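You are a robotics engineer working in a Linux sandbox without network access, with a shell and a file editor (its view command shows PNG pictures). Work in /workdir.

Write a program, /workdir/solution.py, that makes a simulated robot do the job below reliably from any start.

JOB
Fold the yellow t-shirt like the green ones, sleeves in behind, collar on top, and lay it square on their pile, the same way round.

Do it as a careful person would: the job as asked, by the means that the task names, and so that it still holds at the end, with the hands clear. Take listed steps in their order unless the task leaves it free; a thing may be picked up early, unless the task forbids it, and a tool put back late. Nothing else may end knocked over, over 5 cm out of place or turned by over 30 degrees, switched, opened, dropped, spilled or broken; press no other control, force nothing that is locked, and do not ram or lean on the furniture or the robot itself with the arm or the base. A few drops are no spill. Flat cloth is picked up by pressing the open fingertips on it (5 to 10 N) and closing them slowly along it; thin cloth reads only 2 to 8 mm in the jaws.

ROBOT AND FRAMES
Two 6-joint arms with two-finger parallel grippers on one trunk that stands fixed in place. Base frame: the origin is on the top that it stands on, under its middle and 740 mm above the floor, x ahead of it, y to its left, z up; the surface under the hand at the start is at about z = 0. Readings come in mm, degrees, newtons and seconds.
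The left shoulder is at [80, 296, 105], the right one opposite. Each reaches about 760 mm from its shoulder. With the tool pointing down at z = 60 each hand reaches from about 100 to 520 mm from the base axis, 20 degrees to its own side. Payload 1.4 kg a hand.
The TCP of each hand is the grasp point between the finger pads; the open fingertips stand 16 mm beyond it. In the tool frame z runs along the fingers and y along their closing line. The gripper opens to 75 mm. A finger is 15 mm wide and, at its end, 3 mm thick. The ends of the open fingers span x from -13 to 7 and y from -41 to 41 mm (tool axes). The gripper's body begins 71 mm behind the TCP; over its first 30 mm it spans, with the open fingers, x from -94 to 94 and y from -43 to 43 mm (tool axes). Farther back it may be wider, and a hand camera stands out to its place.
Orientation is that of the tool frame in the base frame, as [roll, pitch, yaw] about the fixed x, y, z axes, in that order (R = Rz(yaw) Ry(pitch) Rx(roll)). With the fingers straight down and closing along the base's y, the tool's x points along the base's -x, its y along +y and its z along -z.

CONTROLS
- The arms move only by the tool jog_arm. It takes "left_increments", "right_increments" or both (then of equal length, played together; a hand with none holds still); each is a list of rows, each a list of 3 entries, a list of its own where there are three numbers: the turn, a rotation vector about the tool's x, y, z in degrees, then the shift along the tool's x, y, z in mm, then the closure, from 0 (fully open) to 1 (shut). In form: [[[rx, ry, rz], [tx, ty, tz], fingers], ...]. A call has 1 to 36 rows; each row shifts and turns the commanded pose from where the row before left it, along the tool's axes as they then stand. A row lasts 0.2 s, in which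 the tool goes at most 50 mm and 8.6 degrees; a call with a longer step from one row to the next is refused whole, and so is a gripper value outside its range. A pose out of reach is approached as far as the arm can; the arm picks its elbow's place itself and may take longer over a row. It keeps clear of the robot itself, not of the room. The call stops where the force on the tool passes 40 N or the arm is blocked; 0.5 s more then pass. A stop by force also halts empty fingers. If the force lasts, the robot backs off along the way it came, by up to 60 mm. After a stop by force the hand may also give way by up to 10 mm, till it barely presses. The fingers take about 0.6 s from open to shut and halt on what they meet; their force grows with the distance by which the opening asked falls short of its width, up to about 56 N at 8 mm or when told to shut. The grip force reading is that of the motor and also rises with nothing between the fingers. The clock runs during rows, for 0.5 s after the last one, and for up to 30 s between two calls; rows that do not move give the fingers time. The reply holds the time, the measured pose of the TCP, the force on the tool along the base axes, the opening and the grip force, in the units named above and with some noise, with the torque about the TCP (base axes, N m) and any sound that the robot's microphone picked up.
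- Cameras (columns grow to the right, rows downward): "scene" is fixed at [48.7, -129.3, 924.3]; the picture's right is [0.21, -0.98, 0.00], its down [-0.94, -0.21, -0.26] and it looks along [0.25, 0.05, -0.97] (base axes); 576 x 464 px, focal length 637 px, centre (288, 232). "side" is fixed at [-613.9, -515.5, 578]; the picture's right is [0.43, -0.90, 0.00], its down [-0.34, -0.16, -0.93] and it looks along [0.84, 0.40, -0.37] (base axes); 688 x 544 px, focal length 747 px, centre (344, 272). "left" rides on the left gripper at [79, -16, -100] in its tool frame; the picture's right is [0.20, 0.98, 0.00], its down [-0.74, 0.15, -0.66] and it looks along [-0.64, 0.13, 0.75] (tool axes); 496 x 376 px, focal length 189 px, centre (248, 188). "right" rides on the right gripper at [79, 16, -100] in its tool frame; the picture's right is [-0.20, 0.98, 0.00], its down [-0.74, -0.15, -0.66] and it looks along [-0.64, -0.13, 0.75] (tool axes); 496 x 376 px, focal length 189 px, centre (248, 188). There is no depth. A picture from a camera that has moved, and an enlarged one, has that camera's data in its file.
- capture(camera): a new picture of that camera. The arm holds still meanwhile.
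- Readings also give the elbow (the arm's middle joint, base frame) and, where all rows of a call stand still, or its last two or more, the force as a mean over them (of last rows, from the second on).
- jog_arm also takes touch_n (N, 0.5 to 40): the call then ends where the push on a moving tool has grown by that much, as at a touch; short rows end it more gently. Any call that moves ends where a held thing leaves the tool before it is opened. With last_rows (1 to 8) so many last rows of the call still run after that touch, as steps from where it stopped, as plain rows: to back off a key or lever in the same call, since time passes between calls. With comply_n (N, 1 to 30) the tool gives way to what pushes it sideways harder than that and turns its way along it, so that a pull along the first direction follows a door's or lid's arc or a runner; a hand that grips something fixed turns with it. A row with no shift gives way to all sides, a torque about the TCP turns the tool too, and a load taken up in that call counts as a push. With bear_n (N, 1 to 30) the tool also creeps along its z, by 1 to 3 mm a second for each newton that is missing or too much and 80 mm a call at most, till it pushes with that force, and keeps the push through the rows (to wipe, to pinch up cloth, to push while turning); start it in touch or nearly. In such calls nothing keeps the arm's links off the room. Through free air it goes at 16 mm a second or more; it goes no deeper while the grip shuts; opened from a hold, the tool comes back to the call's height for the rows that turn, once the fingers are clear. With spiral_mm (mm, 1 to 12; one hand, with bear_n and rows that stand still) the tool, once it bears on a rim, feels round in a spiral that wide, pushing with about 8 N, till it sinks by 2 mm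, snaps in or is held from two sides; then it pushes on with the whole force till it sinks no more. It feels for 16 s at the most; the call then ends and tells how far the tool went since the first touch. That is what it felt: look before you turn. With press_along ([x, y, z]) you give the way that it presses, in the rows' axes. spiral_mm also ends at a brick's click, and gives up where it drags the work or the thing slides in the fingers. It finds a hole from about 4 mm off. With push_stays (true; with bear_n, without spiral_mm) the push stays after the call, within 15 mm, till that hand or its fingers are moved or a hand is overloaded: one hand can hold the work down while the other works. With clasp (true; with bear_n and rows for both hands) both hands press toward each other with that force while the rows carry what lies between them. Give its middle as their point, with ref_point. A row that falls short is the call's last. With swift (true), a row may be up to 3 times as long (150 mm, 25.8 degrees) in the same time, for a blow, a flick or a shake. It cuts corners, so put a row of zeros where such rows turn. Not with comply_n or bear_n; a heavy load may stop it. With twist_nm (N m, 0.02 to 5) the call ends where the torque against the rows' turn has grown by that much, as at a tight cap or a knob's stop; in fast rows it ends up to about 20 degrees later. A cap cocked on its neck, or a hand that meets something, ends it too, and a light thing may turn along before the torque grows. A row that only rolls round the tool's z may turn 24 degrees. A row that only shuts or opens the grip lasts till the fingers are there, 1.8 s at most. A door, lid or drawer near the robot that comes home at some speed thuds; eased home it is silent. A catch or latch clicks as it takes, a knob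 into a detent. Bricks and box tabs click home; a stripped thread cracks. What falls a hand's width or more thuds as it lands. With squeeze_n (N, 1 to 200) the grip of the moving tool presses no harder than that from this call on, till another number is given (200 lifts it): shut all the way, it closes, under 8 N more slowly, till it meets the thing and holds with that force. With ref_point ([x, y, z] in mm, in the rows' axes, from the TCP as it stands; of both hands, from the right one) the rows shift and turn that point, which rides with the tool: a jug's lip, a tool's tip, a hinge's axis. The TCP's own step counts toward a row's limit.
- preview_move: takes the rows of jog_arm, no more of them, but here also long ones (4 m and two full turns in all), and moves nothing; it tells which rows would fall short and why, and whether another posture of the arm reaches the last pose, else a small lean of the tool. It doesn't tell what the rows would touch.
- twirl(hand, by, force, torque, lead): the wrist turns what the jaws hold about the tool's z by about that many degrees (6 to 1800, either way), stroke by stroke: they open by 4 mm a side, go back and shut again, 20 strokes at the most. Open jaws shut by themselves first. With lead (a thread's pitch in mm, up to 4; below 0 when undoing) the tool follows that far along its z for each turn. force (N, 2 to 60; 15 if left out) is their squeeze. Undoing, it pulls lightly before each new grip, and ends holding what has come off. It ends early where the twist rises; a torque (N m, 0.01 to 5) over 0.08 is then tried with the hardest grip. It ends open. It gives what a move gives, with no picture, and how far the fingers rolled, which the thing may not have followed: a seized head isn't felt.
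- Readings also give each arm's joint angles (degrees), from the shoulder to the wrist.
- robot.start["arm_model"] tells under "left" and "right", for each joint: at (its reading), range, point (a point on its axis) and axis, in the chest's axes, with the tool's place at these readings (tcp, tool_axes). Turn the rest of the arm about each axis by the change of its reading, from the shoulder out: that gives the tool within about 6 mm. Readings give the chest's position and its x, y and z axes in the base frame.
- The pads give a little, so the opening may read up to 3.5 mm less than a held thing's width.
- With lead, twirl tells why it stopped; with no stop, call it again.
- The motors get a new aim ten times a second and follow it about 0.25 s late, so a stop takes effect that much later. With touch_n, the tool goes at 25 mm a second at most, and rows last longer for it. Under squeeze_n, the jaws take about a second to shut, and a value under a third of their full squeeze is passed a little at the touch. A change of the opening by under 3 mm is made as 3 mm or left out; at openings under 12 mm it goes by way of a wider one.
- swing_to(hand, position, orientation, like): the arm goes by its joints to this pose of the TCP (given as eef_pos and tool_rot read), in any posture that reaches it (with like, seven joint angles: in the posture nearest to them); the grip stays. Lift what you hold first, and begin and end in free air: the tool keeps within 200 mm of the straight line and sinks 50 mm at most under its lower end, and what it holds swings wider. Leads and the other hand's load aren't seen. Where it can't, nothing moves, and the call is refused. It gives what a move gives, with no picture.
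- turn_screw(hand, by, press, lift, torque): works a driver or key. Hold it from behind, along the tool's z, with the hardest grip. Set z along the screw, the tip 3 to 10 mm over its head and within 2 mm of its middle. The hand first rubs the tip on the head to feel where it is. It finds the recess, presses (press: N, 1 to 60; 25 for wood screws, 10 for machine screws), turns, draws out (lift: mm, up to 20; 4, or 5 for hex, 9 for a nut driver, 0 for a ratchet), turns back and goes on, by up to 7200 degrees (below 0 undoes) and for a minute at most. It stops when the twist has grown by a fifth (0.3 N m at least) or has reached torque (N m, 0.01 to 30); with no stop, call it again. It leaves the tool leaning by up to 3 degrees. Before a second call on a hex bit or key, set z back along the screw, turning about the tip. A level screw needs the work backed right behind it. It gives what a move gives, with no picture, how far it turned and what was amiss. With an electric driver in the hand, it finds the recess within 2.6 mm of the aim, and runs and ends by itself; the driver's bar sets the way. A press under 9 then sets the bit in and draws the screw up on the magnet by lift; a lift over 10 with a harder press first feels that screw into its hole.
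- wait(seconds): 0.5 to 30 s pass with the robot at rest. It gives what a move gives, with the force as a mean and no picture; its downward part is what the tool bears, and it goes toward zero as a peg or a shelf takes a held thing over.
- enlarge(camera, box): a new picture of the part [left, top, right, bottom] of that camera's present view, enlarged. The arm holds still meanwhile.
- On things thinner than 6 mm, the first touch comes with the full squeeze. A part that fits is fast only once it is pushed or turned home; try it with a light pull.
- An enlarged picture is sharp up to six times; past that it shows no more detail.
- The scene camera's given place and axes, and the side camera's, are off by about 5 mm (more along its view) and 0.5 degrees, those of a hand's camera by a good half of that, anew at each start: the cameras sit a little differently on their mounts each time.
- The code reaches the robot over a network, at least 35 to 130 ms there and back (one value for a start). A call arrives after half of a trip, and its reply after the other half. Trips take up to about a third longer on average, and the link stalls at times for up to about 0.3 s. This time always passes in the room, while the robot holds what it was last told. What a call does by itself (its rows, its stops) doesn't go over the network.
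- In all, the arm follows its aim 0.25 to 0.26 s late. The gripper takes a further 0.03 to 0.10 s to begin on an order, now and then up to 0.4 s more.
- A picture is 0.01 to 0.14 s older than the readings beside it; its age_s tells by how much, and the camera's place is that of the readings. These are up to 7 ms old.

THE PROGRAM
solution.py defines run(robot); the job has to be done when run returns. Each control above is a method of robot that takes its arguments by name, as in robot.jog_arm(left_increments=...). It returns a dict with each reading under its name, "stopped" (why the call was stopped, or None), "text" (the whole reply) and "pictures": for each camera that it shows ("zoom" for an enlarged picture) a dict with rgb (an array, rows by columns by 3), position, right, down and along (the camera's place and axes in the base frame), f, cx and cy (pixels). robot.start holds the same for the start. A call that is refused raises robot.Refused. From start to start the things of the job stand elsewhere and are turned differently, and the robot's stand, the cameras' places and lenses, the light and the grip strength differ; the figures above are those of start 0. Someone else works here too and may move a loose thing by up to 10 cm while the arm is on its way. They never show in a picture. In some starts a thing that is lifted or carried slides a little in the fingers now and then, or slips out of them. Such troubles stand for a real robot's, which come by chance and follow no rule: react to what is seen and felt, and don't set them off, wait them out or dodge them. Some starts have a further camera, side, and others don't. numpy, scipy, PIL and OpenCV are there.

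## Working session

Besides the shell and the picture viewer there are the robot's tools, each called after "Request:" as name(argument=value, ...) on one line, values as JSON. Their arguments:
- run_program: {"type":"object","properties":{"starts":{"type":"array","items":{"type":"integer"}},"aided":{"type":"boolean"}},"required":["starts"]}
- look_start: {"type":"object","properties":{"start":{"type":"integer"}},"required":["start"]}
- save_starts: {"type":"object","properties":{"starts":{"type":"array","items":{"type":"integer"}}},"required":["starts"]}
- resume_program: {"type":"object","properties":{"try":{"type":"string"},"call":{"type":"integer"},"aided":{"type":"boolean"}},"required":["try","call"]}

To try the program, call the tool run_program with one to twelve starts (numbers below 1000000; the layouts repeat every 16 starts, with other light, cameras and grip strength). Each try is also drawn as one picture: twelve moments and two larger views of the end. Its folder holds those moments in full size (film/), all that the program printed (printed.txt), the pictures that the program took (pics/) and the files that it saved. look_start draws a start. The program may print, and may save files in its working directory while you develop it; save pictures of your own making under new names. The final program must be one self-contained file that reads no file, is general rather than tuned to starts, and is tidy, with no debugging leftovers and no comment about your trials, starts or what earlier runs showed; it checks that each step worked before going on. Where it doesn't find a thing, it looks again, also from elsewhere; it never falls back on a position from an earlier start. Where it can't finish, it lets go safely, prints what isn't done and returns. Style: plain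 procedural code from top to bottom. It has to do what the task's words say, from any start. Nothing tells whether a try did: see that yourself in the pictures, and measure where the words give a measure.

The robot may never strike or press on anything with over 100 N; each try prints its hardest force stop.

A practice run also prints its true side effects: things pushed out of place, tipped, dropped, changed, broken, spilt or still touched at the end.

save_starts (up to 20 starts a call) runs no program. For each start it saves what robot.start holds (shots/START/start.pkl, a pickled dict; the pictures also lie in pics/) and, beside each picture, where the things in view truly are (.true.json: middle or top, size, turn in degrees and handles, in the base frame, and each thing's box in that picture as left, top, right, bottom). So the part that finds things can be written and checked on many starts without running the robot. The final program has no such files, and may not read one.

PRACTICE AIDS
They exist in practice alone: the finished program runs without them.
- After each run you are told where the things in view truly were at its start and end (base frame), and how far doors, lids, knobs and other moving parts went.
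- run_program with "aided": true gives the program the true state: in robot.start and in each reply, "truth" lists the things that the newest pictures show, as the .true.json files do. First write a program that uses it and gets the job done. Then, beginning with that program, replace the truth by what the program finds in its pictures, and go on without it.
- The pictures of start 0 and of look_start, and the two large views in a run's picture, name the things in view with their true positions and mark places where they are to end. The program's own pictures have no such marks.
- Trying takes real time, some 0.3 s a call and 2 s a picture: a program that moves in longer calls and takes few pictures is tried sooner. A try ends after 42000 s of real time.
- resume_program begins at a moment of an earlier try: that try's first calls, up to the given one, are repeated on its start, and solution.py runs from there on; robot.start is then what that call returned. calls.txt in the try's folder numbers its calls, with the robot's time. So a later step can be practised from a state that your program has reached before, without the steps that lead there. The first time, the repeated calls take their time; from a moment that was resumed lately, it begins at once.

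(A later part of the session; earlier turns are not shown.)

```bash
cd /workdir; cat parts/30_sight.py parts/40_pile.py
```

```text
# ---------------------------------------------------------------- seeing
# Pictures are redrawn as seen from straight above, on one grid over the table.

CELL = 2.0
GRID = np.stack(np.meshgrid(np.arange(-160.0, 800.0, CELL), np.arange(-760.0, 620.0, CELL), indexing="ij"), -1)


def cells_of(places):
    """The rows and the columns of the grid at which places (n, 2) lie."""
    return tuple(np.clip(np.rint(np.nan_to_num((places - GRID[0, 0]) / CELL)), 0, np.array(GRID.shape[:2]) - 1).astype(int).T)


def project(picture, points):
    """Pixel (column, row) and depth of points (..., 3)."""
    d = np.asarray(points, float) - picture["position"]
    depth = d @ np.asarray(picture["along"], float)
    scale = picture["f"] / np.maximum(depth, 1.0)
    return np.stack([picture["cx"] + scale * (d @ np.asarray(picture["right"], float)),
                     picture["cy"] + scale * (d @ np.asarray(picture["down"], float))], -1), depth


def sample(picture, xy, z):
    """The picture's colours at places (rows, columns, 2) of a level plane, and which of them it shows."""
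    pixels, depth = project(picture, np.concatenate([xy, np.full(xy.shape[:2] + (1,), float(z))], -1))
    rgb = np.asarray(picture["rgb"], np.float32)
    shown = (depth > 20.0) & (pixels > 1.0).all(-1) & (pixels < np.array(rgb.shape[1::-1]) - 1.0).all(-1)
    pixels = np.clip(pixels - 0.5, -5.0, 5000.0).astype(np.float32)
    return cv2.remap(cv2.GaussianBlur(rgb, (0, 0), 0.8), pixels[..., 0], pixels[..., 1], cv2.INTER_LINEAR), shown


def tints(colours):
    """How yellow and how green colours are, whatever their brightness."""
    r, g, b = np.moveaxis(np.log(colours + 4.0), -1, 0)
    return (g - b) - 0.6 * (r - g), g - r


def largest_patch(mask, least=1.0):
    """The largest patch of a mask, with those that have at least this share of its size."""
    labels, count = ndimage.label(ndimage.binary_opening(mask, iterations=1))
    if not count:
        return np.zeros_like(mask)
    sizes = np.bincount(labels.ravel())[1:]
    return ndimage.binary_fill_holes(np.isin(labels, 1 + np.flatnonzero(sizes >= least * sizes.max())))


def yellow_mask(colours, shown, least):
    """Where the yellow cloth is, told from the bare table round it."""
    yellow, green = tints(colours)
    lit = shown & (colours.max(-1) > 0.3 * np.percentile(colours.max(-1)[shown], 80))
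    warm = lit & (green < -0.03)
    if warm.sum() < 200:
        return np.zeros_like(shown)
    table, cloth = np.percentile(yellow[warm], [20.0, 99.0])
    if cloth - table < 0.2:
        return np.zeros_like(shown)
    for _ in range(3):
        mask = largest_patch(shown & (green < 0.0) & (colours.max(-1) > 25.0) & (yellow > 0.5 * (table + cloth)), least)
        rim = ndimage.binary_dilation(mask, iterations=12) & ~ndimage.binary_dilation(mask, iterations=3) & warm
        if mask.sum() < 50 or rim.sum() < 50:
            break
        table, cloth = np.median(yellow[rim]), np.median(yellow[mask])
    return mask


def outline_of(mask):
    contour = max(cv2.findContours(mask.astype(np.uint8), cv2.RETR_EXTERNAL, cv2.CHAIN_APPROX_NONE)[0], key=len)[:, 0]
    return GRID[contour[:, 1], contour[:, 0]]


def on_table(xy):
    normal, wall = room["wall"]
    return (xy @ normal[:2] < wall - 3.0) & (xy @ normal[:2] > -240.0)


def with_hidden_corners(mask, shown):
    """The mask with the corners that the picture's border cuts off: their two edges are carried on until they meet."""
    outline, whole = outline_of(mask), mask.astype(np.uint8)
    cut = ndimage.binary_dilation(~shown, iterations=3)[cells_of(outline)]
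    for first in np.flatnonzero(cut & ~np.roll(cut, 1)):
        count = np.argmin(np.roll(cut, -first))
        a, p, q, b = np.roll(outline, -first, axis=0)[np.array([-40, 0, count, count + 40]) % len(outline)]
        lengths = np.linalg.lstsq(np.stack([unit(p - a), unit(b - q)], 1), q - p, rcond=None)[0]
        if count > 5 and (0.0 < lengths).all() and (lengths < 170.0).all():
            cv2.fillConvexPoly(whole, np.transpose(cells_of(np.array([p, p + lengths[0] * unit(p - a), q]))[::-1]).astype(np.int32), 1)
    return ndimage.binary_fill_holes(whole)


def shirt_in(picture, z=4.0, least=1.0):
    """The places that the yellow shirt and its print cover, its outline, and where the bare table shows; or None."""
    colours, in_view = sample(picture, GRID, z)
    shown = in_view & on_table(GRID)
    mask = yellow_mask(colours, shown, least) if shown.any() else shown
    if mask.sum() * CELL ** 2 < 4000.0:
        return None
    sealed = ndimage.binary_fill_holes(mask | ndimage.binary_closing(mask, iterations=6))
    printed = ndimage.binary_opening(sealed & (colours[..., 2] > colours[..., 0] + 3.0) & (colours[..., 2] > colours[..., 1]))
    mask = with_hidden_corners(ndimage.binary_fill_holes(mask | printed), in_view)
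    warmth, light = np.log((colours[..., 0] + 4.0) / (colours[..., 2] + 4.0)), colours.max(-1)
    bare = shown & ~mask & (warmth > np.median(warmth[shown & ~mask]) - 0.16) & (light > 0.42 * np.median(light[shown]))
    return {"mask": mask, "points": GRID[mask], "outline": outline_of(mask), "area": mask.sum() * CELL ** 2, "print": GRID[printed],
            "bare": bare, "picture": picture}


def edges_along(points, origin, axis, stations):
    """The cloth's right and left edges (offsets to the left of an axis) at stations along that axis."""
    along, across = (points - origin) @ axis, (points - origin) @ left_of(axis)
    slices = [across[np.abs(along - v) <= 2.5] for v in stations]
    return np.array([(s.min(), s.max()) if len(s) else (np.nan, np.nan) for s in slices])


def stitched(shirt, middle, inward, offsets, edge):
    """Whether a line of stitches runs just inside an edge; edge is how far inward it lies at offsets from its middle."""
    along, steps = np.arange(offsets[0], offsets[-1]), np.arange(-45.0, 70.0)
    colours, _ = sample(shirt["picture"], middle - along[:, None, None] * left_of(inward) + steps[:, None] * inward, 6.0)
    line = ndimage.gaussian_filter(np.log(colours[..., :2].sum(-1) + 8.0), (4.0, 1.2), order=(0, 2))
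    near = np.abs(steps - np.interp(along, offsets, edge)[:, None] - 16.0) < 8.0
    return np.percentile((line * near).max(1), 15.0) > 0.012


def reach_past(shirt, places, out):
    """How far the cloth reaches past places, along out; nan where something hides its edge."""
    past = np.array([edges_along(shirt["points"], place, -left_of(out), [0.0])[0, 1] for place in places])
    return np.where(shirt["bare"][cells_of(places + np.outer(past + 9.0, out))], past, np.nan)


def body_frame(shirt, axis):
    """The middle of the hem, the direction to the collar, the width and the length of a shirt that lies flat."""
    points = shirt["points"]
    hem = points.mean(0)
    for _ in range(3):
        hem = hem + axis * np.percentile((points - hem) @ axis, 1.0)
        stations = np.arange(35.0, 230.0, 8.0)
        edges = edges_along(points, hem, axis, stations)
        seen = np.isfinite(edges[:, 0])
        slope, offset = np.polyfit(stations[seen], edges[seen].mean(1), 1)
        hem, axis = hem + offset * left_of(axis), unit(axis + slope * left_of(axis))
    ends = edges_along(points, hem, -left_of(axis), np.arange(-60.0, 61.0, 10.0))
    start = np.nanmedian(ends[:, 0])
    return {"hem": hem + start * axis, "axis": axis, "width": np.nanmedian(edges[:, 1] - edges[:, 0]) + CELL,
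            "length": np.nanpercentile(ends[:, 1], 75) - start + CELL}


def box_of(shirt, axis):
    """The rectangle that a folded shirt fills, with how fully it does and how far anything sticks out of it."""
    origin = shirt["points"].mean(0)
    best = None
    for turn in np.arange(-24.0, 25.0, 1.0):
        way = toward(heading(axis) + turn)
        frame = np.array([way, left_of(way)])
        local = (shirt["points"] - origin) @ frame.T
        low, high = np.percentile(local, [1.5, 98.5], axis=0)
        size = (high - low) / 0.97
        if best is None or size.prod() < best["size"].prod():
            best = {"middle": origin + 0.5 * (low + high) @ frame, "axis": way, "size": size, "fill": shirt["area"] / size.prod(),
                    "out": (np.abs(local - 0.5 * (low + high)) - 0.5 * size).max()}
    return best


def edge_under(picture, tips, inward, gap):
    """How far inside the cloth's edge the point between the fingertips stands, along inward; None if no edge shows.

    Fingers that stand a wide gap apart throw their shadow on the edge, which is then sought farther beside them."""
    steps = np.arange(-62.0, 62.5, 1.0)
    near = left_of(inward) * np.sign(left_of(inward) @ (np.asarray(picture["position"], float)[:2] - tips[:2]))
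    beside = np.arange(14.0, 32.0, 2.0) if gap > 51.0 else np.arange(6.0, 15.0, 2.0)
    colours, _ = sample(picture, tips[:2] + steps[None, :, None] * inward + beside[:, None, None] * near, tips[2] + 2.0)
    yellow = np.median(tints(colours)[0], axis=0)
    yellow = np.clip(yellow, *np.percentile(yellow, [20.0, 80.0]))
    rise = np.convolve(yellow, np.repeat([1.0, -1.0], 12) / 12.0, "valid")
    return -(steps[np.argmax(rise)] + 11.5) if rise.max() > 0.1 else None


def plate_seen(picture, hand):
    """Where the inner end of an arm's base plate seems to be, and where it is; None if it is out of view."""
    x, y = np.meshgrid(np.arange(-25.0, 145.5, 0.5), np.arange(145.0, 265.5, 0.5), indexing="ij")
    plate = (np.abs(x - foot(hand)[0]) < 35.0) & (y > 200.0)
    colours, shown = sample(picture, np.stack([x, SIDE[hand] * y], -1)[50:-50, 50:-50], 2.0)
    if shown.mean() < 0.3:
        return None
    dark, bright = np.percentile(colours.sum(-1)[shown], [3.0, 80.0])
    vote = shown * np.clip(4.0 * (0.5 * (dark + bright) - colours.sum(-1)) / (bright - dark + 1.0), -1.0, 1.0)
    fit = cv2.matchTemplate(2.0 * plate.astype(np.float32) - 1.0, vote.astype(np.float32), cv2.TM_CCORR) / np.abs(vote).sum()
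    if fit.max() < 0.8:
        return None
    shift = 25.0 - 0.5 * np.array(np.unravel_index(np.argmax(fit), fit.shape))
    place = np.array([foot(hand)[0], 200.0 * SIDE[hand], 2.0])
    return place + [shift[0], SIDE[hand] * shift[1], 0.0], place


def remounted(picture, error):
    """The picture with its camera shifted (mm) and turned (degrees) by error."""
    turn = Rot.from_rotvec(error[3:], degrees=True)
    axes = {k: turn.apply(np.array(picture[k], float)) for k in ("right", "down", "along")}
    return {**picture, **axes, "position": np.asarray(picture["position"], float) + error[:3]}


def scene_error(picture):
    """How the scene camera sits on its mount, judged by the robot's own base plates."""
    marks = [mark for mark in (plate_seen(picture, hand) for hand in SIDE) if mark]

    def misfit(error):
        pixels = [project(remounted(picture, error), true)[0] - project(picture, seen)[0] for seen, true in marks]
        return np.concatenate(pixels + [error / [5.0, 5.0, 8.0, 0.5, 0.5, 0.5]])

    return optimize.least_squares(misfit, np.zeros(6)).x


# ---------------------------------------------------------------- the pile
# A folded shirt is known by its middle and the direction to its collar.

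PILE_TOP = 40.0
FOLDED = np.array([228.0, 186.0])
PILE_CORNER = np.array([112.0, 88.0])
HALF_TOP = np.array([[-110.0, 0.0], [-109.0, 76.0], [-99.0, 86.0], [88.0, 89.0], [98.0, 63.0], [110.0, 50.0], [100.0, 24.0], [98.0, 0.0]])


def frame_of(axis):
    return np.array([axis, left_of(axis)])


def rays_to_plane(picture, pixels, z):
    """Where pixels (n, 2) lie on a level plane."""
    slopes = (pixels - [picture["cx"], picture["cy"]]) / picture["f"]
    rays = slopes @ np.array([picture["right"], picture["down"]], float) + picture["along"]
    position = np.asarray(picture["position"], float)
    return position[:2] + rays[:, :2] * ((z - position[2]) / np.minimum(rays[:, 2:], -1e-3))


def green_mask(colours, shown):
    """Where the green cloth is, and where there is light enough to tell."""
    light = colours.sum(-1)
    r, g, b = np.moveaxis(np.log(colours + 4.0), -1, 0)
    lit = shown & (light > 0.3 * np.percentile(light[shown], 70))
    return (g - r > max(np.percentile((g - r)[lit], 20.0) + 0.14, 0.04)) & (g - b > 0.04), lit


def green_top(picture):
    """The upper face of the pile: places that it covers, places of its print, and pixels of its free edge."""
    colours, shown = sample(picture, GRID, PILE_TOP)
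    if (shown & on_table(GRID)).sum() < 5000:
        return None
    greenish, lit = green_mask(colours, shown & on_table(GRID))
    green, light = largest_patch(lit & greenish), colours.sum(-1)
    if green.sum() * CELL ** 2 < 5000.0:
        return None
    blue = lit & (colours[..., 2] > 1.16 * colours[..., 1]) & ndimage.binary_dilation(green, iterations=8)
    top = largest_patch(green & (light > 0.72 * np.median(light[green])) | ndimage.binary_dilation(blue, iterations=2))
    hidden = ~shown | ndimage.binary_opening(~lit & ~greenish, iterations=3)
    free = top & ~ndimage.binary_erosion(top) & ~ndimage.binary_dilation(hidden, iterations=4)
    if blue.sum() < 30 or free.sum() < 60:
        return None
    return GRID[top], GRID[blue], project(picture, np.column_stack([GRID[free], np.full(free.sum(), PILE_TOP)]))[0][::2]


def pile_corner(picture, tips, axis):
    """Where the right corner of the pile's crease lies, as the fingertips will find it; None if it doesn't show."""
    steps = np.arange(-140.0, 140.0, CELL)
    colours, shown = sample(picture, tips[:2] + steps[:, None, None] * axis + steps[None, :, None] * left_of(axis), PILE_TOP - 4.0)
    greenish, lit = green_mask(colours, shown)
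    green = largest_patch(greenish & lit)
    columns = np.flatnonzero(green.any(0))
    if len(columns) < 25:
        return None
    return tips[:2] + np.median(steps[np.argmax(green[:, columns[10:40]], axis=0)]) * axis + steps[columns[0]] * left_of(axis)


def off_outline(points, middle, axis):
    """How far points lie from the outline of a folded shirt."""
    local = np.stack([(points - middle) @ axis, np.abs((points - middle) @ left_of(axis))], 1)
    return segment_distance(local[:, None], HALF_TOP[:-1], HALF_TOP[1:]).min(1)


def drooped(picture, tips, droop):
    """A hand's picture, with the hand turned about its fingertips (degrees about x and y) and raised (mm) by droop."""
    turn, lever = np.array([droop[0], droop[1], 0.0]), np.asarray(picture["position"], float) - tips
    return remounted(picture, np.concatenate([Rot.from_rotvec(turn, degrees=True).apply(lever) - lever + droop[2] * UP, turn]))


def pile_in(picture, tips, known=None):
    """The pile in a hand's picture, as the fingertips will find it, with the hand's droop; None if it doesn't show.

    known is where its middle has been found from close by."""
    top = green_top(picture)
    if top is None:
        return None
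    covered, printed, edge = top

    def misfit(x):
        off = off_outline(rays_to_plane(drooped(picture, tips, x[3:]), edge, PILE_TOP), x[:2], toward(x[2]))
        return np.concatenate([off / 4.0, x[3:] / [3.0, 3.0, 10.0], np.tile((x[:2] - known) / 4.0, 20) if known is not None else []])

    middle = covered.mean(0)
    to_collar = middle - printed.mean(0)
    fits = [optimize.least_squares(misfit, [*middle, heading(to_collar) + turn, 0.0, 0.0, 0.0], loss="soft_l1", f_scale=0.7, max_nfev=25)
            for turn in (-40.0, 0.0, 40.0)]
    x = min(fits, key=lambda fit: fit.cost).x
    fit = np.percentile(misfit(x)[:len(edge)], 80)
    sure = np.linalg.norm(to_collar - 43.0 * toward(x[2])) < 15.0 and fit < 1.5 and np.abs(x[3:5]).max() < 10.0
    log("PILE", last.get("time"), x.round(1), (4.0 * fit).round(1), sure)  # DEV
    return {"middle": x[:2] if sure else middle, "axis": toward(x[2]), "droop": x[3:], "sure": sure}
```

```bash
cd /workdir; cat parts/50_spread.py
```

```text
# ---------------------------------------------------------------- spreading the shirt out
# The shirt is laid face down between the robot and the wall, with its hem toward the wall.

OUT = room["wall"][0][:2]
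ALONG = -left_of(OUT)
MIDDLE, HEM, HEM_SPAN = 213.0, 430.0, 282.0
CHEST = np.array([260.0, 0.0])
PATIENCE = 1200.0


def spot(along, out):
    return along * ALONG + out * OUT


def scene_picture(robot):
    reply = robot.capture(camera="scene")
    told(reply)  # DEV
    return remounted(reply["pictures"]["scene"], room["scene error"])


def look(robot):
    """The yellow shirt as it lies; if the scene camera misses it, the right hand's camera looks round."""
    shirt = shirt_in(scene_picture(robot))
    if shirt is None:
        let_go(robot)
        shirt = shirt_in(scene_picture(robot))
    for along in (MIDDLE, MIDDLE + 250.0, MIDDLE - 200.0):
        if shirt is None:
            shirt = shirt_in(look_from(robot, view_of(spot(along, 200.0))))
    if shirt is None:
        raise Unfinished("the yellow t-shirt can't be seen")
    return shirt


def face_up(shirt):
    return len(shirt["print"]) * CELL ** 2 > 300.0


def end_of(shirt, way):
    """The shirt's farthest end in a direction."""
    return shirt["points"][np.argmax(shirt["points"] @ way)]


def far_end(shirt, hold):
    """Of the ends that lie far from where the shirt was drawn to, the one most to the left."""
    distances = np.linalg.norm(shirt["outline"] - hold, axis=1)
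    ends = shirt["outline"][(distances == ndimage.maximum_filter1d(distances, 21, mode="wrap")) & (distances > 0.78 * distances.max())]
    return ends[np.argmax(ends @ left_of(shirt["points"].mean(0) - hold))]


def by_hands(a, b):
    """Two places, each with the hand that is to take it."""
    return dict(zip(SIDE, sorted((a, b), key=lambda place: -place[1])))


def open_hem(shirt):
    """The hem's corners (hand -> corner) and the way from them to the collar, if the hem lies open; else None."""
    found, offsets = [], np.arange(-110.0, 111.0, 10.0)
    for turn in np.arange(-180.0, 180.0, 15.0):
        a, b = (end_of(shirt, toward(heading(OUT) + turn + k)) for k in (39.0, -39.0))
        if not 255.0 < np.linalg.norm(b - a) < 345.0:
            continue
        middle, axis = 0.5 * (a + b), -left_of(unit(b - a))
        edge = edges_along(shirt["points"], middle, -left_of(axis), offsets)[:, 0]
        askew = np.abs(edges_along(shirt["points"], middle, axis, [50.0, 90.0, 130.0]) - [-153.0, 153.0])
        square = abs(turn) < 50.0 and (askew < 45.0).all() and shirt["area"] > 85000.0
        if not (np.abs(edge) < 35.0).all() or face_up(shirt) and (np.abs(frame_of(axis) @ (shirt["print"].mean(0) - middle) - CHEST) > 75.0).any():
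            continue
        sewn = np.abs(edge).mean() < 18.0 and stitched(shirt, middle, axis, offsets, edge)
        if square or sewn:
            cost = np.abs(edge).mean() + 0.1 * min(abs(turn), 90.0) + (0.5 * askew.mean() if square else 130.0 - 0.25 * np.linalg.norm(b - a))
            found.append((cost - 45.0 * sewn, by_hands(a, b), axis))
    return min(found, key=lambda f: f[0])[1:] if found else None


def lies_flat(shirt):
    """The body's frame if the shirt lies spread out and face down where it can be folded, else None."""
    if shirt["area"] < 127000.0 or face_up(shirt):
        return None
    body = body_frame(shirt, -OUT)
    widths = np.diff(edges_along(shirt["points"], body["hem"], body["axis"], np.arange(40.0, 230.0, 20.0)))
    log("  flat", round(shirt["area"] / 1e3), round(body["width"]), round(body["length"]), np.abs(widths - body["width"]).max().round(), (body["hem"] @ np.array([ALONG, OUT]).T).round(), round(heading(-body["axis"])))  # DEV
    in_place = abs(body["hem"] @ ALONG - MIDDLE) < 30.0 and abs(body["hem"] @ OUT - HEM) < 28.0 and -body["axis"] @ OUT > 0.985
    whole = 308.0 < body["width"] < 340.0 and 405.0 < body["length"] < 450.0 and (np.abs(widths - body["width"]) < 24.0).all()
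    return body if in_place and whole else None


def take_ends(robot, shirt, ends):
    """Pinches the shirt just inside ends of it (hand -> end). False if a hand gets no hold.

    A hand that has caught several layers takes only the upper one instead, farther in."""
    inward = {h: unit(shirt["points"][np.linalg.norm(shirt["points"] - end, axis=1) < 60.0].mean(0) - end) for h, end in ends.items()}
    grips = grips_for({h: (end + 22.0 * inward[h], heading(inward[h]), 90.0) for h, end in ends.items()})
    if take_hold(robot, grips, inward) is None:
        return False
    thick = {h: changed(g, g[:2] + 18.0 * inward[h]) for h, g in grips.items() if last[h + "_finger_gap"] > 3.3}
    if thick:
        log("  THICK", list(thick))  # DEV
        let_go(robot, gap=36.0, hands=list(thick), stay=True)
    return not thick or take_hold(robot, thick, inward, gap=28.0) is not None


def take_loose_end(robot, shirt):
    """Pinches the loose end that lies over a heap at its deepest notch: lightly, and deeper if the hand stays empty.

    One finger is set well past the end, so that it gathers the end instead of sliding over it."""
    sides = spatial.ConvexHull(shirt["outline"]).equations
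    depths = -(shirt["outline"] @ sides[:, :2].T + sides[:, 2])
    notch = np.argmax(depths.min(1))
    inward = -sides[np.argmin(depths[notch]), :2]
    line = -left_of(toward(facing("right", shirt["outline"][notch])))
    for depth, past, z in ((15.0, 13.0, 25.0), (15.0, 13.0, 19.0), (12.0, 18.0, 13.0), (12.0, 13.0, 6.0)):
        xy = shirt["outline"][notch] + depth * inward + np.copysign(past, line @ inward) * line
        grips = grips_for({"right": (xy, heading(line), 45.0)}, z)
        if grips and pinch(robot, grips, {"right": inward}, gap=62.0, clear=50.0, press=False) and holds("right"):
            if move(robot, {"right": [changed(aim["right"], z=90.0)]}) and holds("right"):
                return True
        let_go(robot, gap=40.0, hands=["right"], stay=True)
    return False


def draw_out(robot):
    """Hangs the shirt from the right hand and lays it down long, so that its far end lies before the left hand."""
    ways = [(aim["right"][:2], max(aim["right"][2], 120.0)), (spot(235.0, 174.0), 420.0), (spot(172.0, 253.0), 510.0),
            (spot(95.0, 360.0), 490.0), (spot(371.0, -21.0), 25.0)]
    return carry(robot, {"right": [held_at("right", xy, z) for xy, z in ways]}, 260.0)


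def lay_by_diagonal(robot, shirt, way):
    """Draws a crumpled shirt out by one end after another, each time by the one that hung lowest, until it lies
    at its full length. Then it is hung between these two ends and laid down. It is first taken at its end toward way."""
    ends = [end_of(shirt, toward(heading(way) + turn)) for turn in (0.0, -60.0, 60.0, -120.0, 180.0)]
    for draws_left in (2, 1, 0):
        if not holds("right"):
            if not any(take_ends(robot, shirt, {"right": end}) for end in ends) or not draw_out(robot):
                return
            shirt = look(robot)
        lengths = np.linalg.norm(shirt["outline"] - aim["right"][:2], axis=1)
        ends = [shirt["outline"][np.argmax(lengths)]]
        log("  drawn", last["time"], round(lengths.max()))  # DEV
        if lengths.max() > 412.0 or not draws_left:
            return lay_by_ends(robot, shirt, {"left": ends[0]})
        let_go(robot, hands=["right"], stay=True)


def span():
    return np.linalg.norm(measured("left")[:2] - measured("right")[:2])


def abreast(width, *places):
    """Routes that keep the hands side by side, a width apart, through places (way out from the robot, height)."""
    return leaned_apart({h: [held_at(h, spot(MIDDLE - 0.5 * s * width, out), z) for out, z in places] for h, s in SIDE.items()})


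def swung_round(routes):
    """The routes with a way into them on which the hands swing round each other instead of closing in."""
    now, then = (np.array([poses[hand][:3] for hand in SIDE]) for poses in (aim, {h: route[0] for h, route in routes.items()}))
    lines = [(ends[0] - ends[1])[:2] for ends in (now, then)]
    lead = {hand: [] for hand in SIDE}
    for s in (0.2, 0.45, 0.7):
        middle = (1.0 - s) * now.mean(0) + s * then.mean(0)
        half = 0.5 * np.linalg.norm(lines, axis=1) @ [1.0 - s, s] * toward(heading(lines[0]) + s * wrap(heading(lines[1]) - heading(lines[0])))
        for hand, side in SIDE.items():
            lead[hand].append(held_at(hand, middle[:2] + side * half, middle[2]))
    return {hand: poses + routes[hand] for hand, poses in leaned_apart(lead).items()}


def lay_by_ends(robot, shirt, ends):
    """Takes ends of the shirt (hand -> end), hangs it taut between the hands and lays it down toward the robot."""
    if not take_ends(robot, shirt, ends):
        return
    width = np.clip(span() - 20.0, 220.0, 410.0)
    if not carry(robot, swung_round(abreast(width, (275.0, 300.0), (400.0, 380.0), (420.0, 360.0))), 240.0, rest=2):
        return
    lag = width - span()
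    while width < 400.0 and width - span() < lag + 16.0:
        width += 20.0
        if not carry(robot, abreast(width, (420.0, 360.0)), 120.0):
            return
        log("  widen", round(width), round(span()))  # DEV
    width = min(width, span() + lag)
    routes = abreast(width, (395.0, 340.0))
    if carry(robot, {h: routes[h] + end for h, end in abreast(width - 20.0, (115.0, 22.0)).items()}, 260.0):
        let_go(robot)


def lay_by_hem(robot, corners, axis):
    """Hangs the shirt from its hem's corners (hand -> corner) and lays it down away from the robot."""
    inward = {h: unit(unit(corners[OTHER[h]] - corners[h]) + axis) for h in SIDE}
    held = take_hold(robot, grips_for({h: (corners[h] + 22.0 * inward[h], heading(axis), 90.0) for h in SIDE}), inward)
    if held is None:
        return
    if not carry(robot, swung_round(abreast(HEM_SPAN, (250.0, 400.0), (75.0, 480.0))), 260.0, rest=2):
        return
    routes = abreast(HEM_SPAN, (HEM - 420.0, 450.0), (HEM - 36.0, 48.0), (HEM - 16.0, 12.0))
    for hand, route in routes.items():
        hold = held[hand][0]
        for pose in route[1:]:
            pose[2] += hold[2] + max(droop_of(hand, pose) - droop_of(hand, hold), 0.0)
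    if carry(robot, routes, 260.0):
        let_go(robot, {hand: 8.0 * OUT - 12.0 * side * ALONG for hand, side in SIDE.items()})


def turn_over(robot, shirt):
    """Turns a spread shirt over like a page: it is hung by its left side and laid down toward the right."""
    body = body_frame(shirt, -OUT)
    station, offset = on_sleeve(shirt, body, -1.0)
    if not take_ends(robot, shirt, {"left": end_of(shirt, OUT - ALONG), "right": places_on(body, station, -offset)}):
        return
    length = span() - 10.0
    ways = ((70.0, 200.0), (45.0, 440.0), (60.0, 380.0), (MIDDLE + 130.0, 30.0))
    routes = {"left": [held_at("left", spot(along, HEM - 25.0), z) for along, z in ways],
              "right": [held_at("right", spot(along + 15.0, HEM - 25.0 - length), z + 25.0 * (z > 100.0)) for along, z in ways]}
    if carry(robot, leaned_apart(routes), 260.0):
        let_go(robot)


def next_ends(shirt, lay):
    """The two ends by which a shirt that lies partly open is to be hung after a lay of some kind.

    The sleeves are sought, since the hem falls open below them."""
    left, right = (end_of(shirt, -side * ALONG - 0.4 * OUT) for side in SIDE.values())
    if lay in ("hem", "turn"):
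        return {"left": left, "right": right}
    apex = end_of(shirt, OUT)
    near, far = sorted((left, right), key=lambda end: np.linalg.norm(end - apex))
    return by_hands(apex, near if lay != "diagonal" and np.linalg.norm(near - apex) > 245.0 else far)


def spread_out(robot):
    """Brings the shirt to lie flat and face down. Returns how it is seen and its body's frame."""
    lays = ["none"]
    while last["time"] < PATIENCE:
        shirt = look(robot)
        body = lies_flat(shirt)
        log("LOOK", last["time"], "area", round(shirt["area"] / 1e3), "print", len(shirt["print"]), lays)  # DEV
        if body:
            return shirt, body
        if ONCE and last["time"] > 110: raise Unfinished("dev")  # DEV
        stuck = lays.count("hem") - lays.count("turn") > 3
        hem = None if holds("right") or stuck or lays[-2:] == ["hem", "hem"] else open_hem(shirt)
        if lays[-1] == "hem" and face_up(shirt) and shirt["area"] > 100000.0:
            lays.append("turn")
            turn_over(robot, shirt)
        elif hem:
            lays.append("hem")
            lay_by_hem(robot, *hem)
        elif len(lays) > 1 and not stuck and lays.count("ends") < (5 if shirt["area"] > 90000.0 else 2) and shirt["area"] > 60000.0:
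            lay_by_ends(robot, shirt, next_ends(shirt, lays[-1]))
            lays.append("ends")
        elif shirt["area"] < 34000.0 and len(lays) < 3 and not face_up(shirt) and not holds("right") and take_loose_end(robot, shirt):
            lays.append("diagonal")
            if draw_out(robot):
                shirt = look(robot)
                lay_by_ends(robot, shirt, {"left": far_end(shirt, aim["right"][:2])})
        else:
            lay_by_diagonal(robot, shirt, OUT if lays[-1] == "diagonal" else -OUT if lays[-1] == "hem" else ALONG)
            lays = ["none", "drawn", "diagonal"]
        let_go(robot)
    raise Unfinished("the t-shirt would not spread out flat")
```

```bash
cd /workdir; cat parts/60_fold.py parts/65_slide.py
```

```text
# ---------------------------------------------------------------- folding
# The shirt lies face down. Its sides are folded in with their sleeves, and its shoulders are then laid on its hem.

SHORT = 20.0
FLIP_SPIN = {"left": 70.0, "right": -65.0}


def crease_at(stations):
    """How far from the middle line the sides are folded: the hem stays wider than the shoulders that are to lie on it."""
    return 92.0 - 0.026 * stations


def places_on(body, stations, offsets):
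    """Places at stations along the body's middle line and offsets to the left of it."""
    return body["hem"] + np.stack(np.broadcast_arrays(stations, offsets), -1) @ frame_of(body["axis"])


def side_edge(shirt, body, side, stations):
    """How far from the body's middle line the cloth ends on one side (1 left of the axis, -1 right)."""
    return np.nan_to_num(side * edges_along(shirt["points"], body["hem"], body["axis"], stations)[:, int(side > 0)])


def hem_edge(shirt, body, offset):
    """The station at which the cloth begins, at an offset to the left of the body's middle line."""
    starts = edges_along(shirt["points"], body["hem"], -left_of(body["axis"]), np.array([-6.0, 0.0, 6.0]) - offset)[:, 0]
    return np.median(np.nan_to_num(starts))


def near_hem(shirt, body, side, more=0.0):
    """The place on one side's edge that lies a finger's width from the hem, or more: its station and its offset."""
    offset = side_edge(shirt, body, side, [28.0])[0]
    station = np.clip(hem_edge(shirt, body, side * (offset - 20.0)) + 18.0, 5.0, 60.0) + more
    return station, side_edge(shirt, body, side, [station])[0]


def on_sleeve(shirt, body, side):
    """The place on one sleeve's edge by which it takes the shoulder along: its station and its offset."""
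    stations = np.arange(275.0, 345.0, 5.0)
    offsets = side_edge(shirt, body, side, stations)
    near_mast = np.maximum(140.0 - np.linalg.norm(places_on(body, stations, side * (offsets - 10.0)), axis=1), 0.0)
    best = np.argmax(offsets + 0.6 * stations - 5.0 * near_mast)
    return stations[best], offsets[best]


def followed(body, side, before, after):
    """The body's frame, turned about the collar as far as a fold on one side has dragged the edge on the other."""
    stations, out = np.arange(20.0, 230.0, 10.0), -side * left_of(body["axis"])
    edge = places_on(body, stations, -side * side_edge(before, body, -side, stations))
    shifts = reach_past(after, edge, out) / (1.0 - stations / 460.0)
    hem = body["hem"] + (np.nanmedian(shifts) if np.isfinite(shifts).sum() > 3 else 0.0) * out
    return {**body, "hem": hem, "axis": unit(places_on(body, 460.0, 0.0) - hem)}


def draw_to_crease(robot, before, body, side, places):
    """Draws a held flap on until its fold lies on the crease; each hand minds the part of it that is nearest."""
    stations, out = np.arange(20.0, 380.0, 10.0), side * left_of(body["axis"])
    for first in (True, False, False):
        shirt = shirt_in(scene_picture(robot), least=0.05)
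        past = np.full(len(stations), np.nan)
        if shirt:
            past = reach_past(shirt, places_on(followed(body, side, before, shirt), stations, side * crease_at(stations)), out)
        more = {}
        for hand, (station, _) in places.items():
            mine = np.isfinite(past) & (np.abs(stations - station - 20.0) < 85.0)
            more[hand] = np.clip(1.8 * np.median(past[mine]), -8.0, 36.0) if mine.sum() > 2 else SHORT * first
        log("  past", last["time"], np.nan_to_num(past[::2], nan=99).round().astype(int).tolist(), np.round(list(more.values())))  # DEV
        if not first and max(more.values()) < 8.0:
            break
        if not carry(robot, {h: [changed(aim[h], aim[h][:2] - more[h] * out, aim[h][2] - 8.0 * first)] for h in places}, 80.0, rest=1):
            return False
    return True


def to_fold_in(shirt, body, side):
    """The places on one side's edge by which it has to be folded in: hand -> (station, offset)."""
    stations = np.arange(15.0, body["length"] - 30.0, 5.0)
    offsets = side_edge(shirt, body, side, stations)
    excess = offsets - crease_at(stations)
    log("STRIP", last["time"], side, offsets[::4].round().astype(int).tolist(), excess.max().round())  # DEV
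    if np.percentile(excess, 30.0) > 40.0:
        droop = droop_of("left", places_on(body, 20.0, side * (offsets[0] - 20.0)))
        return {"left": near_hem(shirt, body, side, 0.9 * droop), "right": on_sleeve(shirt, body, side)}
    k = np.argmax(excess)
    return {"left" if stations[k] < 200.0 else "right": (stations[k], offsets[k])} if excess[k] > 20.0 else {}


def fold_in(robot, shirt, body, side, places):
    """Folds one side's edge in over the back. places: hand -> (station, offset) on that edge.

    A sleeve that is held low is also drawn toward the hem, which brings its shoulder in.
    An edge that is pinched askew is turned as its mirror image will lie."""
    out = side * left_of(body["axis"])
    wishes = {h: (places_on(body, station, side * (offset - 20.0)), heading(out), 24.0) for h, (station, offset) in places.items()}
    held = take_hold(robot, grips_for(wishes), {hand: -out for hand in places}, dict.fromkeys(places, 20.0))
    if held is None:
        return
    routes = {}
    for hand, (station, offset) in places.items():
        hold, depth = held[hand]
        beyond, sleeve = offset - crease_at(station), station > 260.0
        step = -max(2.0 * (beyond - depth) - SHORT * (1.8 if sleeve else 1.0), beyond + 4.0) * out
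        if sleeve:
            routes[hand] = arc(hand, hold, step - 0.3 * max(340.0 - station, 0.0) * body["axis"], 22.0, 0.42, 30.0)
        else:
            askew = wrap(heading(closing_line(hand, hold, out)) - heading(out))
            routes[hand] = arc(hand, hold, step, 18.0, 0.42, 30.0, np.clip(-2.0 * askew, hold[5] - 95.0, hold[5] + 95.0))
    if carry(robot, routes, 140.0) and draw_to_crease(robot, shirt, body, side, places):
        let_go(robot, {hand: -18.0 * out for hand in places}, gap=20.0)


def fold_sides(robot, shirt, body):
    """Folds both sides with their sleeves in behind. Returns the strip as it is seen and its frame, or None if it is not straight."""
    for folds_left in range(5, -1, -1):
        side, places = max(((side, to_fold_in(shirt, body, side)) for side in (-1.0, 1.0)), key=lambda wish: len(wish[1]))
        if not places or not folds_left:
            break
        fold_in(robot, shirt, body, side, places)
        before, shirt = shirt, look(robot)
        body = followed(body, side, before, shirt)
    stations = np.arange(200.0, 370.0, 10.0)
    width = np.median(side_edge(shirt, body, -1.0, stations) + side_edge(shirt, body, 1.0, stations))
    return (shirt, body) if not places and width > FOLDED[1] - 38.0 else None


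def corner_ways(axis, degrees):
    """For each hand the way out of its corner of the collar's end, so far round from the axis toward that hand."""
    aside = -np.sign(left_of(axis) @ ALONG) * left_of(axis)
    return {hand: toward(degrees) @ [axis, side * aside] for hand, side in SIDE.items()}


def take_shoulders(robot, corners, ways):
    """Pinches the strip's two shoulders (hand -> corner), each along its way out; the left hand makes room for the right."""
    held = {}
    for hand in SIDE:
        grips = grips_for({hand: (corners[hand] - 28.0 * ways[hand], heading(ways[hand]), 0.0)}, 2.0)
        grips = grips and {hand: within_reach(hand, tipped(hand, grips[hand], ways[hand], 6.0))[0]}
        hold = take_hold(robot, grips, {hand: -ways[hand]}, {hand: 28.0}, 44.0, 2.4)
        if hold is None:
            return None
        held[hand] = hold[hand][0]
        if hand == "left" and not carry(robot, {hand: [changed(held[hand], z=20.0, tilt=50.0, lean=-8.0)]}, 200.0):
            return None
    return held


def fold_over(robot, strip, body):
    """Lifts the strip by its shoulders, which draws the hem within easy reach, and lays them on the hem's corners.

    Returns for each hand the place on its side's edge that lies a finger's width from the hem; None if it has failed."""
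    axis, across = body["axis"], left_of(body["axis"])
    corners = {hand: end_of(strip, way) for hand, way in corner_ways(axis, 65.0).items()}
    held = take_shoulders(robot, {h: corners[h] + 10.0 * (axis + s * across) for h, s in SIDE.items()}, corner_ways(axis, 45.0))
    if held is None:
        return None

    longer = 0.4 * (held["left"] - held["right"])[:2] @ axis + 2.5

    def flipped(hand, step, z, share):
        """A hand's pose so far through the fold. The side that is held farther from the hem swings wider."""
        ahead, up = SIDE[hand] * longer * (toward(180.0 * share) - [1.0, 0.0])
        xy = held[hand][:2] + step + ahead * axis - 4.0 * SIDE[hand] * across
        return carried(hand, held[hand], xy, z + up, turn=share * FLIP_SPIN[hand])

    def routes_by(*steps):
        return leaned_apart({hand: [flipped(hand, *step) for step in steps] for hand in SIDE})

    if not carry(robot, routes_by((0.0, 40.0, 0.0), (10.0 * axis, 120.0, 0.25), (10.0 * axis, 200.0, 0.45)), 170.0):
        return None
    show("  lifted")  # DEV
    shirt = shirt_in(scene_picture(robot), least=0.05) or strip
    lower = {"hem": places_on(body, np.mean([hem_edge(shirt, body, offset) for offset in (-45.0, 0.0, 45.0)]), 0.0), "axis": axis}
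    stations = np.arange(15.0, 70.0, 10.0)
    middle = 0.5 * np.median(side_edge(shirt, lower, 1.0, stations) - side_edge(shirt, lower, -1.0, stations))
    step = places_on(lower, -3.0, middle + 9.0) - np.mean(list(corners.values()), axis=0)
    hems = {h: places_on(lower, *np.multiply(near_hem(shirt, lower, -s), [1.0, -s])) for h, s in SIDE.items()}
    log("HALF", last["time"], round(lower["hem"] @ OUT), round(middle), (frame_of(axis) @ step).round(), [((c - body["hem"]) @ frame_of(axis).T).round() for c in corners.values()], [((v[:2] - body["hem"]) @ frame_of(axis).T).round() for v in held.values()], [near_hem(shirt, lower, s) for s in (-1., 1.)])  # DEV
    laying = ((170.0, 200.0, 0.55), (85.0, 135.0, 0.8), (25.0, 70.0, 1.0), (0.0, 36.0, 1.0))
    if not set_down(robot, routes_by(*[(step + back * axis, z, share) for back, z, share in laying]), 170.0):
        return None
    show("  half")  # DEV
    let_go(robot, {hand: 26.0 * way for hand, way in corner_ways(-axis, 35.0).items()}, gap=20.0)
    return hems


def is_neat(box):
    """Whether a shirt that lies folded on the table is of about the right size and square."""
    return (np.abs(box["size"] - FOLDED + [8.0, 4.0]) < [24.0, 26.0]).all() and box["fill"] > 0.88 and box["out"] < 20.0


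def fold_up(robot, shirt, body):
    """Folds the flat shirt. Returns how it is seen then, with its box and its hem's corners; None if it is not neat."""
    strip = fold_sides(robot, shirt, body)
    if strip is None:
        return None
    shirt, body = strip
    for _ in range(2):
        hems = fold_over(robot, shirt, body)
        shirt = look(robot)
        box = box_of(shirt, -body["axis"])
        boxed(box)  # DEV
        if box["size"][0] < body["length"] - 30.0:
            break
    return {**shirt, **box, "hems": hems} if hems and is_neat(box) else None


# ---------------------------------------------------------------- bringing the pile within reach
# A pile that stands too far off for the left hand is slid nearer with two fingertips, and put back afterwards.
# It runs straight when it is pushed square to an edge, or by a corner along its diagonal.

FAR, NEAR = 792.0, 752.0


def left_reach(middle, axis):
    """How far the left hand has to reach to lay a shirt on a pile that stands so."""
    return max(reach("left", middle + np.array(place) @ frame_of(axis)) for place in ((-105.0, 62.0), (75.0, 62.0)))


def push_for(middle, axis, step, lead):
    """How to slide a pile by a step, with the fingertips leading by about so many degrees: a cost and the first touch."""
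    way, frame = unit(step), frame_of(axis)
    beside, line = np.outer([27.0, -27.0], left_of(way)), frame @ way + 1e-6
    a, b = middle + beside + np.outer(((-0.5 * np.sign(line) * FOLDED - beside @ frame.T) / line).max(1), way)
    leads, rolls, flips = np.array([(k, roll, flip) for k in np.arange(-35.0, 26.0, 5.0) for roll in np.arange(-18.0, 19.0, 3.0) for flip in (0.0, 180.0)]).T
    turns = Rot.from_euler("ZXY", np.stack([np.full(len(leads), heading(a - b) - 90.0), rolls, -leads], 1), degrees=True)
    axes = (turns * Rot.from_rotvec(np.outer(flips, UP), degrees=True)).as_matrix() @ DOWN
    poses = [pose_of("right", np.array([*(0.5 * (a + b) + shift), 20.0]), axes, max(opening(np.linalg.norm(a - b)), 0.0))
             for shift in (-10.0 * way, -55.0 * way, step)]
    cost = np.abs(lead - leads) + 0.15 * np.minimum(leads + 15.0, 0.0) ** 2 + 0.25 * rolls ** 2 + 0.02 * np.abs(poses[0][:, 5])
    cost -= 20.0 * np.minimum(np.min([slack("right", some) for some in poses], axis=0), 0.0)
    return cost.min(), poses[0][np.argmin(cost)]


def steps_home(pile, home):
    """The two pushes, square to its edges, that bring the pile to its home, in their better order; and their cost."""
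    steps = [way * ((home - pile["middle"]) @ way) for way in frame_of(pile["axis"])]
    steps = [step for step in steps if np.linalg.norm(step) > 14.0]
    orders = [(sum(push_for(pile["middle"] + sum(order[:k]), pile["axis"], step, 15.0)[0] for k, step in enumerate(order)), order)
              for order in (steps, steps[::-1])]
    return min(orders, key=lambda order: order[0])


def step_nearer(pile):
    """The step that brings the pile within the left hand's reach: along its diagonal, or else across, which shears it more."""
    middle, axis, found = pile["middle"], pile["axis"], []
    for degrees, cost in ((36.0, 0.0), (90.0, 150.0)):
        way = toward(heading(axis) + degrees)
        step = way * next((k for k in np.arange(20.0, 250.0, 10.0) if left_reach(middle + k * way, axis) < NEAR), 250.0)
        cost += push_for(middle, axis, step, 5.0)[0] + 3.0 * steps_home({**pile, "middle": middle + step}, middle)[0]
        found.append((cost + 0.5 * np.linalg.norm(step), step))
    return min(found, key=lambda f: f[0])[1]


def slide_pile(robot, middle, axis, step, lead):
    """Slides the pile by a step and returns where that has put its middle.

    The fingertips feel for the table and then keep just above it, at the lowest shirt."""
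    touch = push_for(middle, axis, step, lead)[1]
    axes, way = axes_of("right", touch)[0], unit(step)
    front = max(22.0 * axes[:2, 2] @ way / axes[2, 2], 0.0)
    run_up, length = front + 32.0, np.linalg.norm(step) - front

    def at(along, z, lag=0.0):
        xy = touch[:2] + along * way
        return pose_of("right", np.array([*xy, z + droop_of("right", xy)]) + lag, axes, touch[6])

    if not move(robot, {"right": route_to("right", at(-run_up, 40.0), 130.0)}, speed=300.0):
        return middle
    lag = np.append(0.5 * (aim["right"] - measured("right"))[:2], 0.0)
    move(robot, {"right": [at(-run_up, -10.0, lag)]}, speed=50.0)
    show("  felt", ["right"])  # DEV
    height, lag[2] = min(measured("right")[2] - at(-run_up, 0.0)[2], 10.0) + 3.0, 2.0
    stations = np.linspace(15.0 - run_up, length, int((length + run_up) / 20.0) + 1)
    for along in [-run_up, *stations]:
        if not move(robot, {"right": [at(along, height, lag)]}, speed=120.0):
            break
        log("   ", round(along), (measured("right") - at(along, height))[:6].round().astype(int).tolist(), lag.round(), np.round(last["right_force"]))  # DEV
        off = (at(along, height) - measured("right"))[:3]
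        lag = np.clip(lag + 0.6 * off + min(off[2] + 2.0, 0.0) * UP, -22.0, 22.0)
    along = (measured("right") - touch)[:2] @ way
    log("  slid", round(along + front), "of", round(length + front), "front", round(front), "lead", round(-np.degrees(np.arctan(axes[:2, 2] @ way / axes[2, 2]))), measured("right")[:3].round())  # DEV
    move(robot, {"right": [at(along - 25.0, 30.0), at(along - 25.0, 130.0)]})
    return middle + max(along + front, 0.0) * way
```

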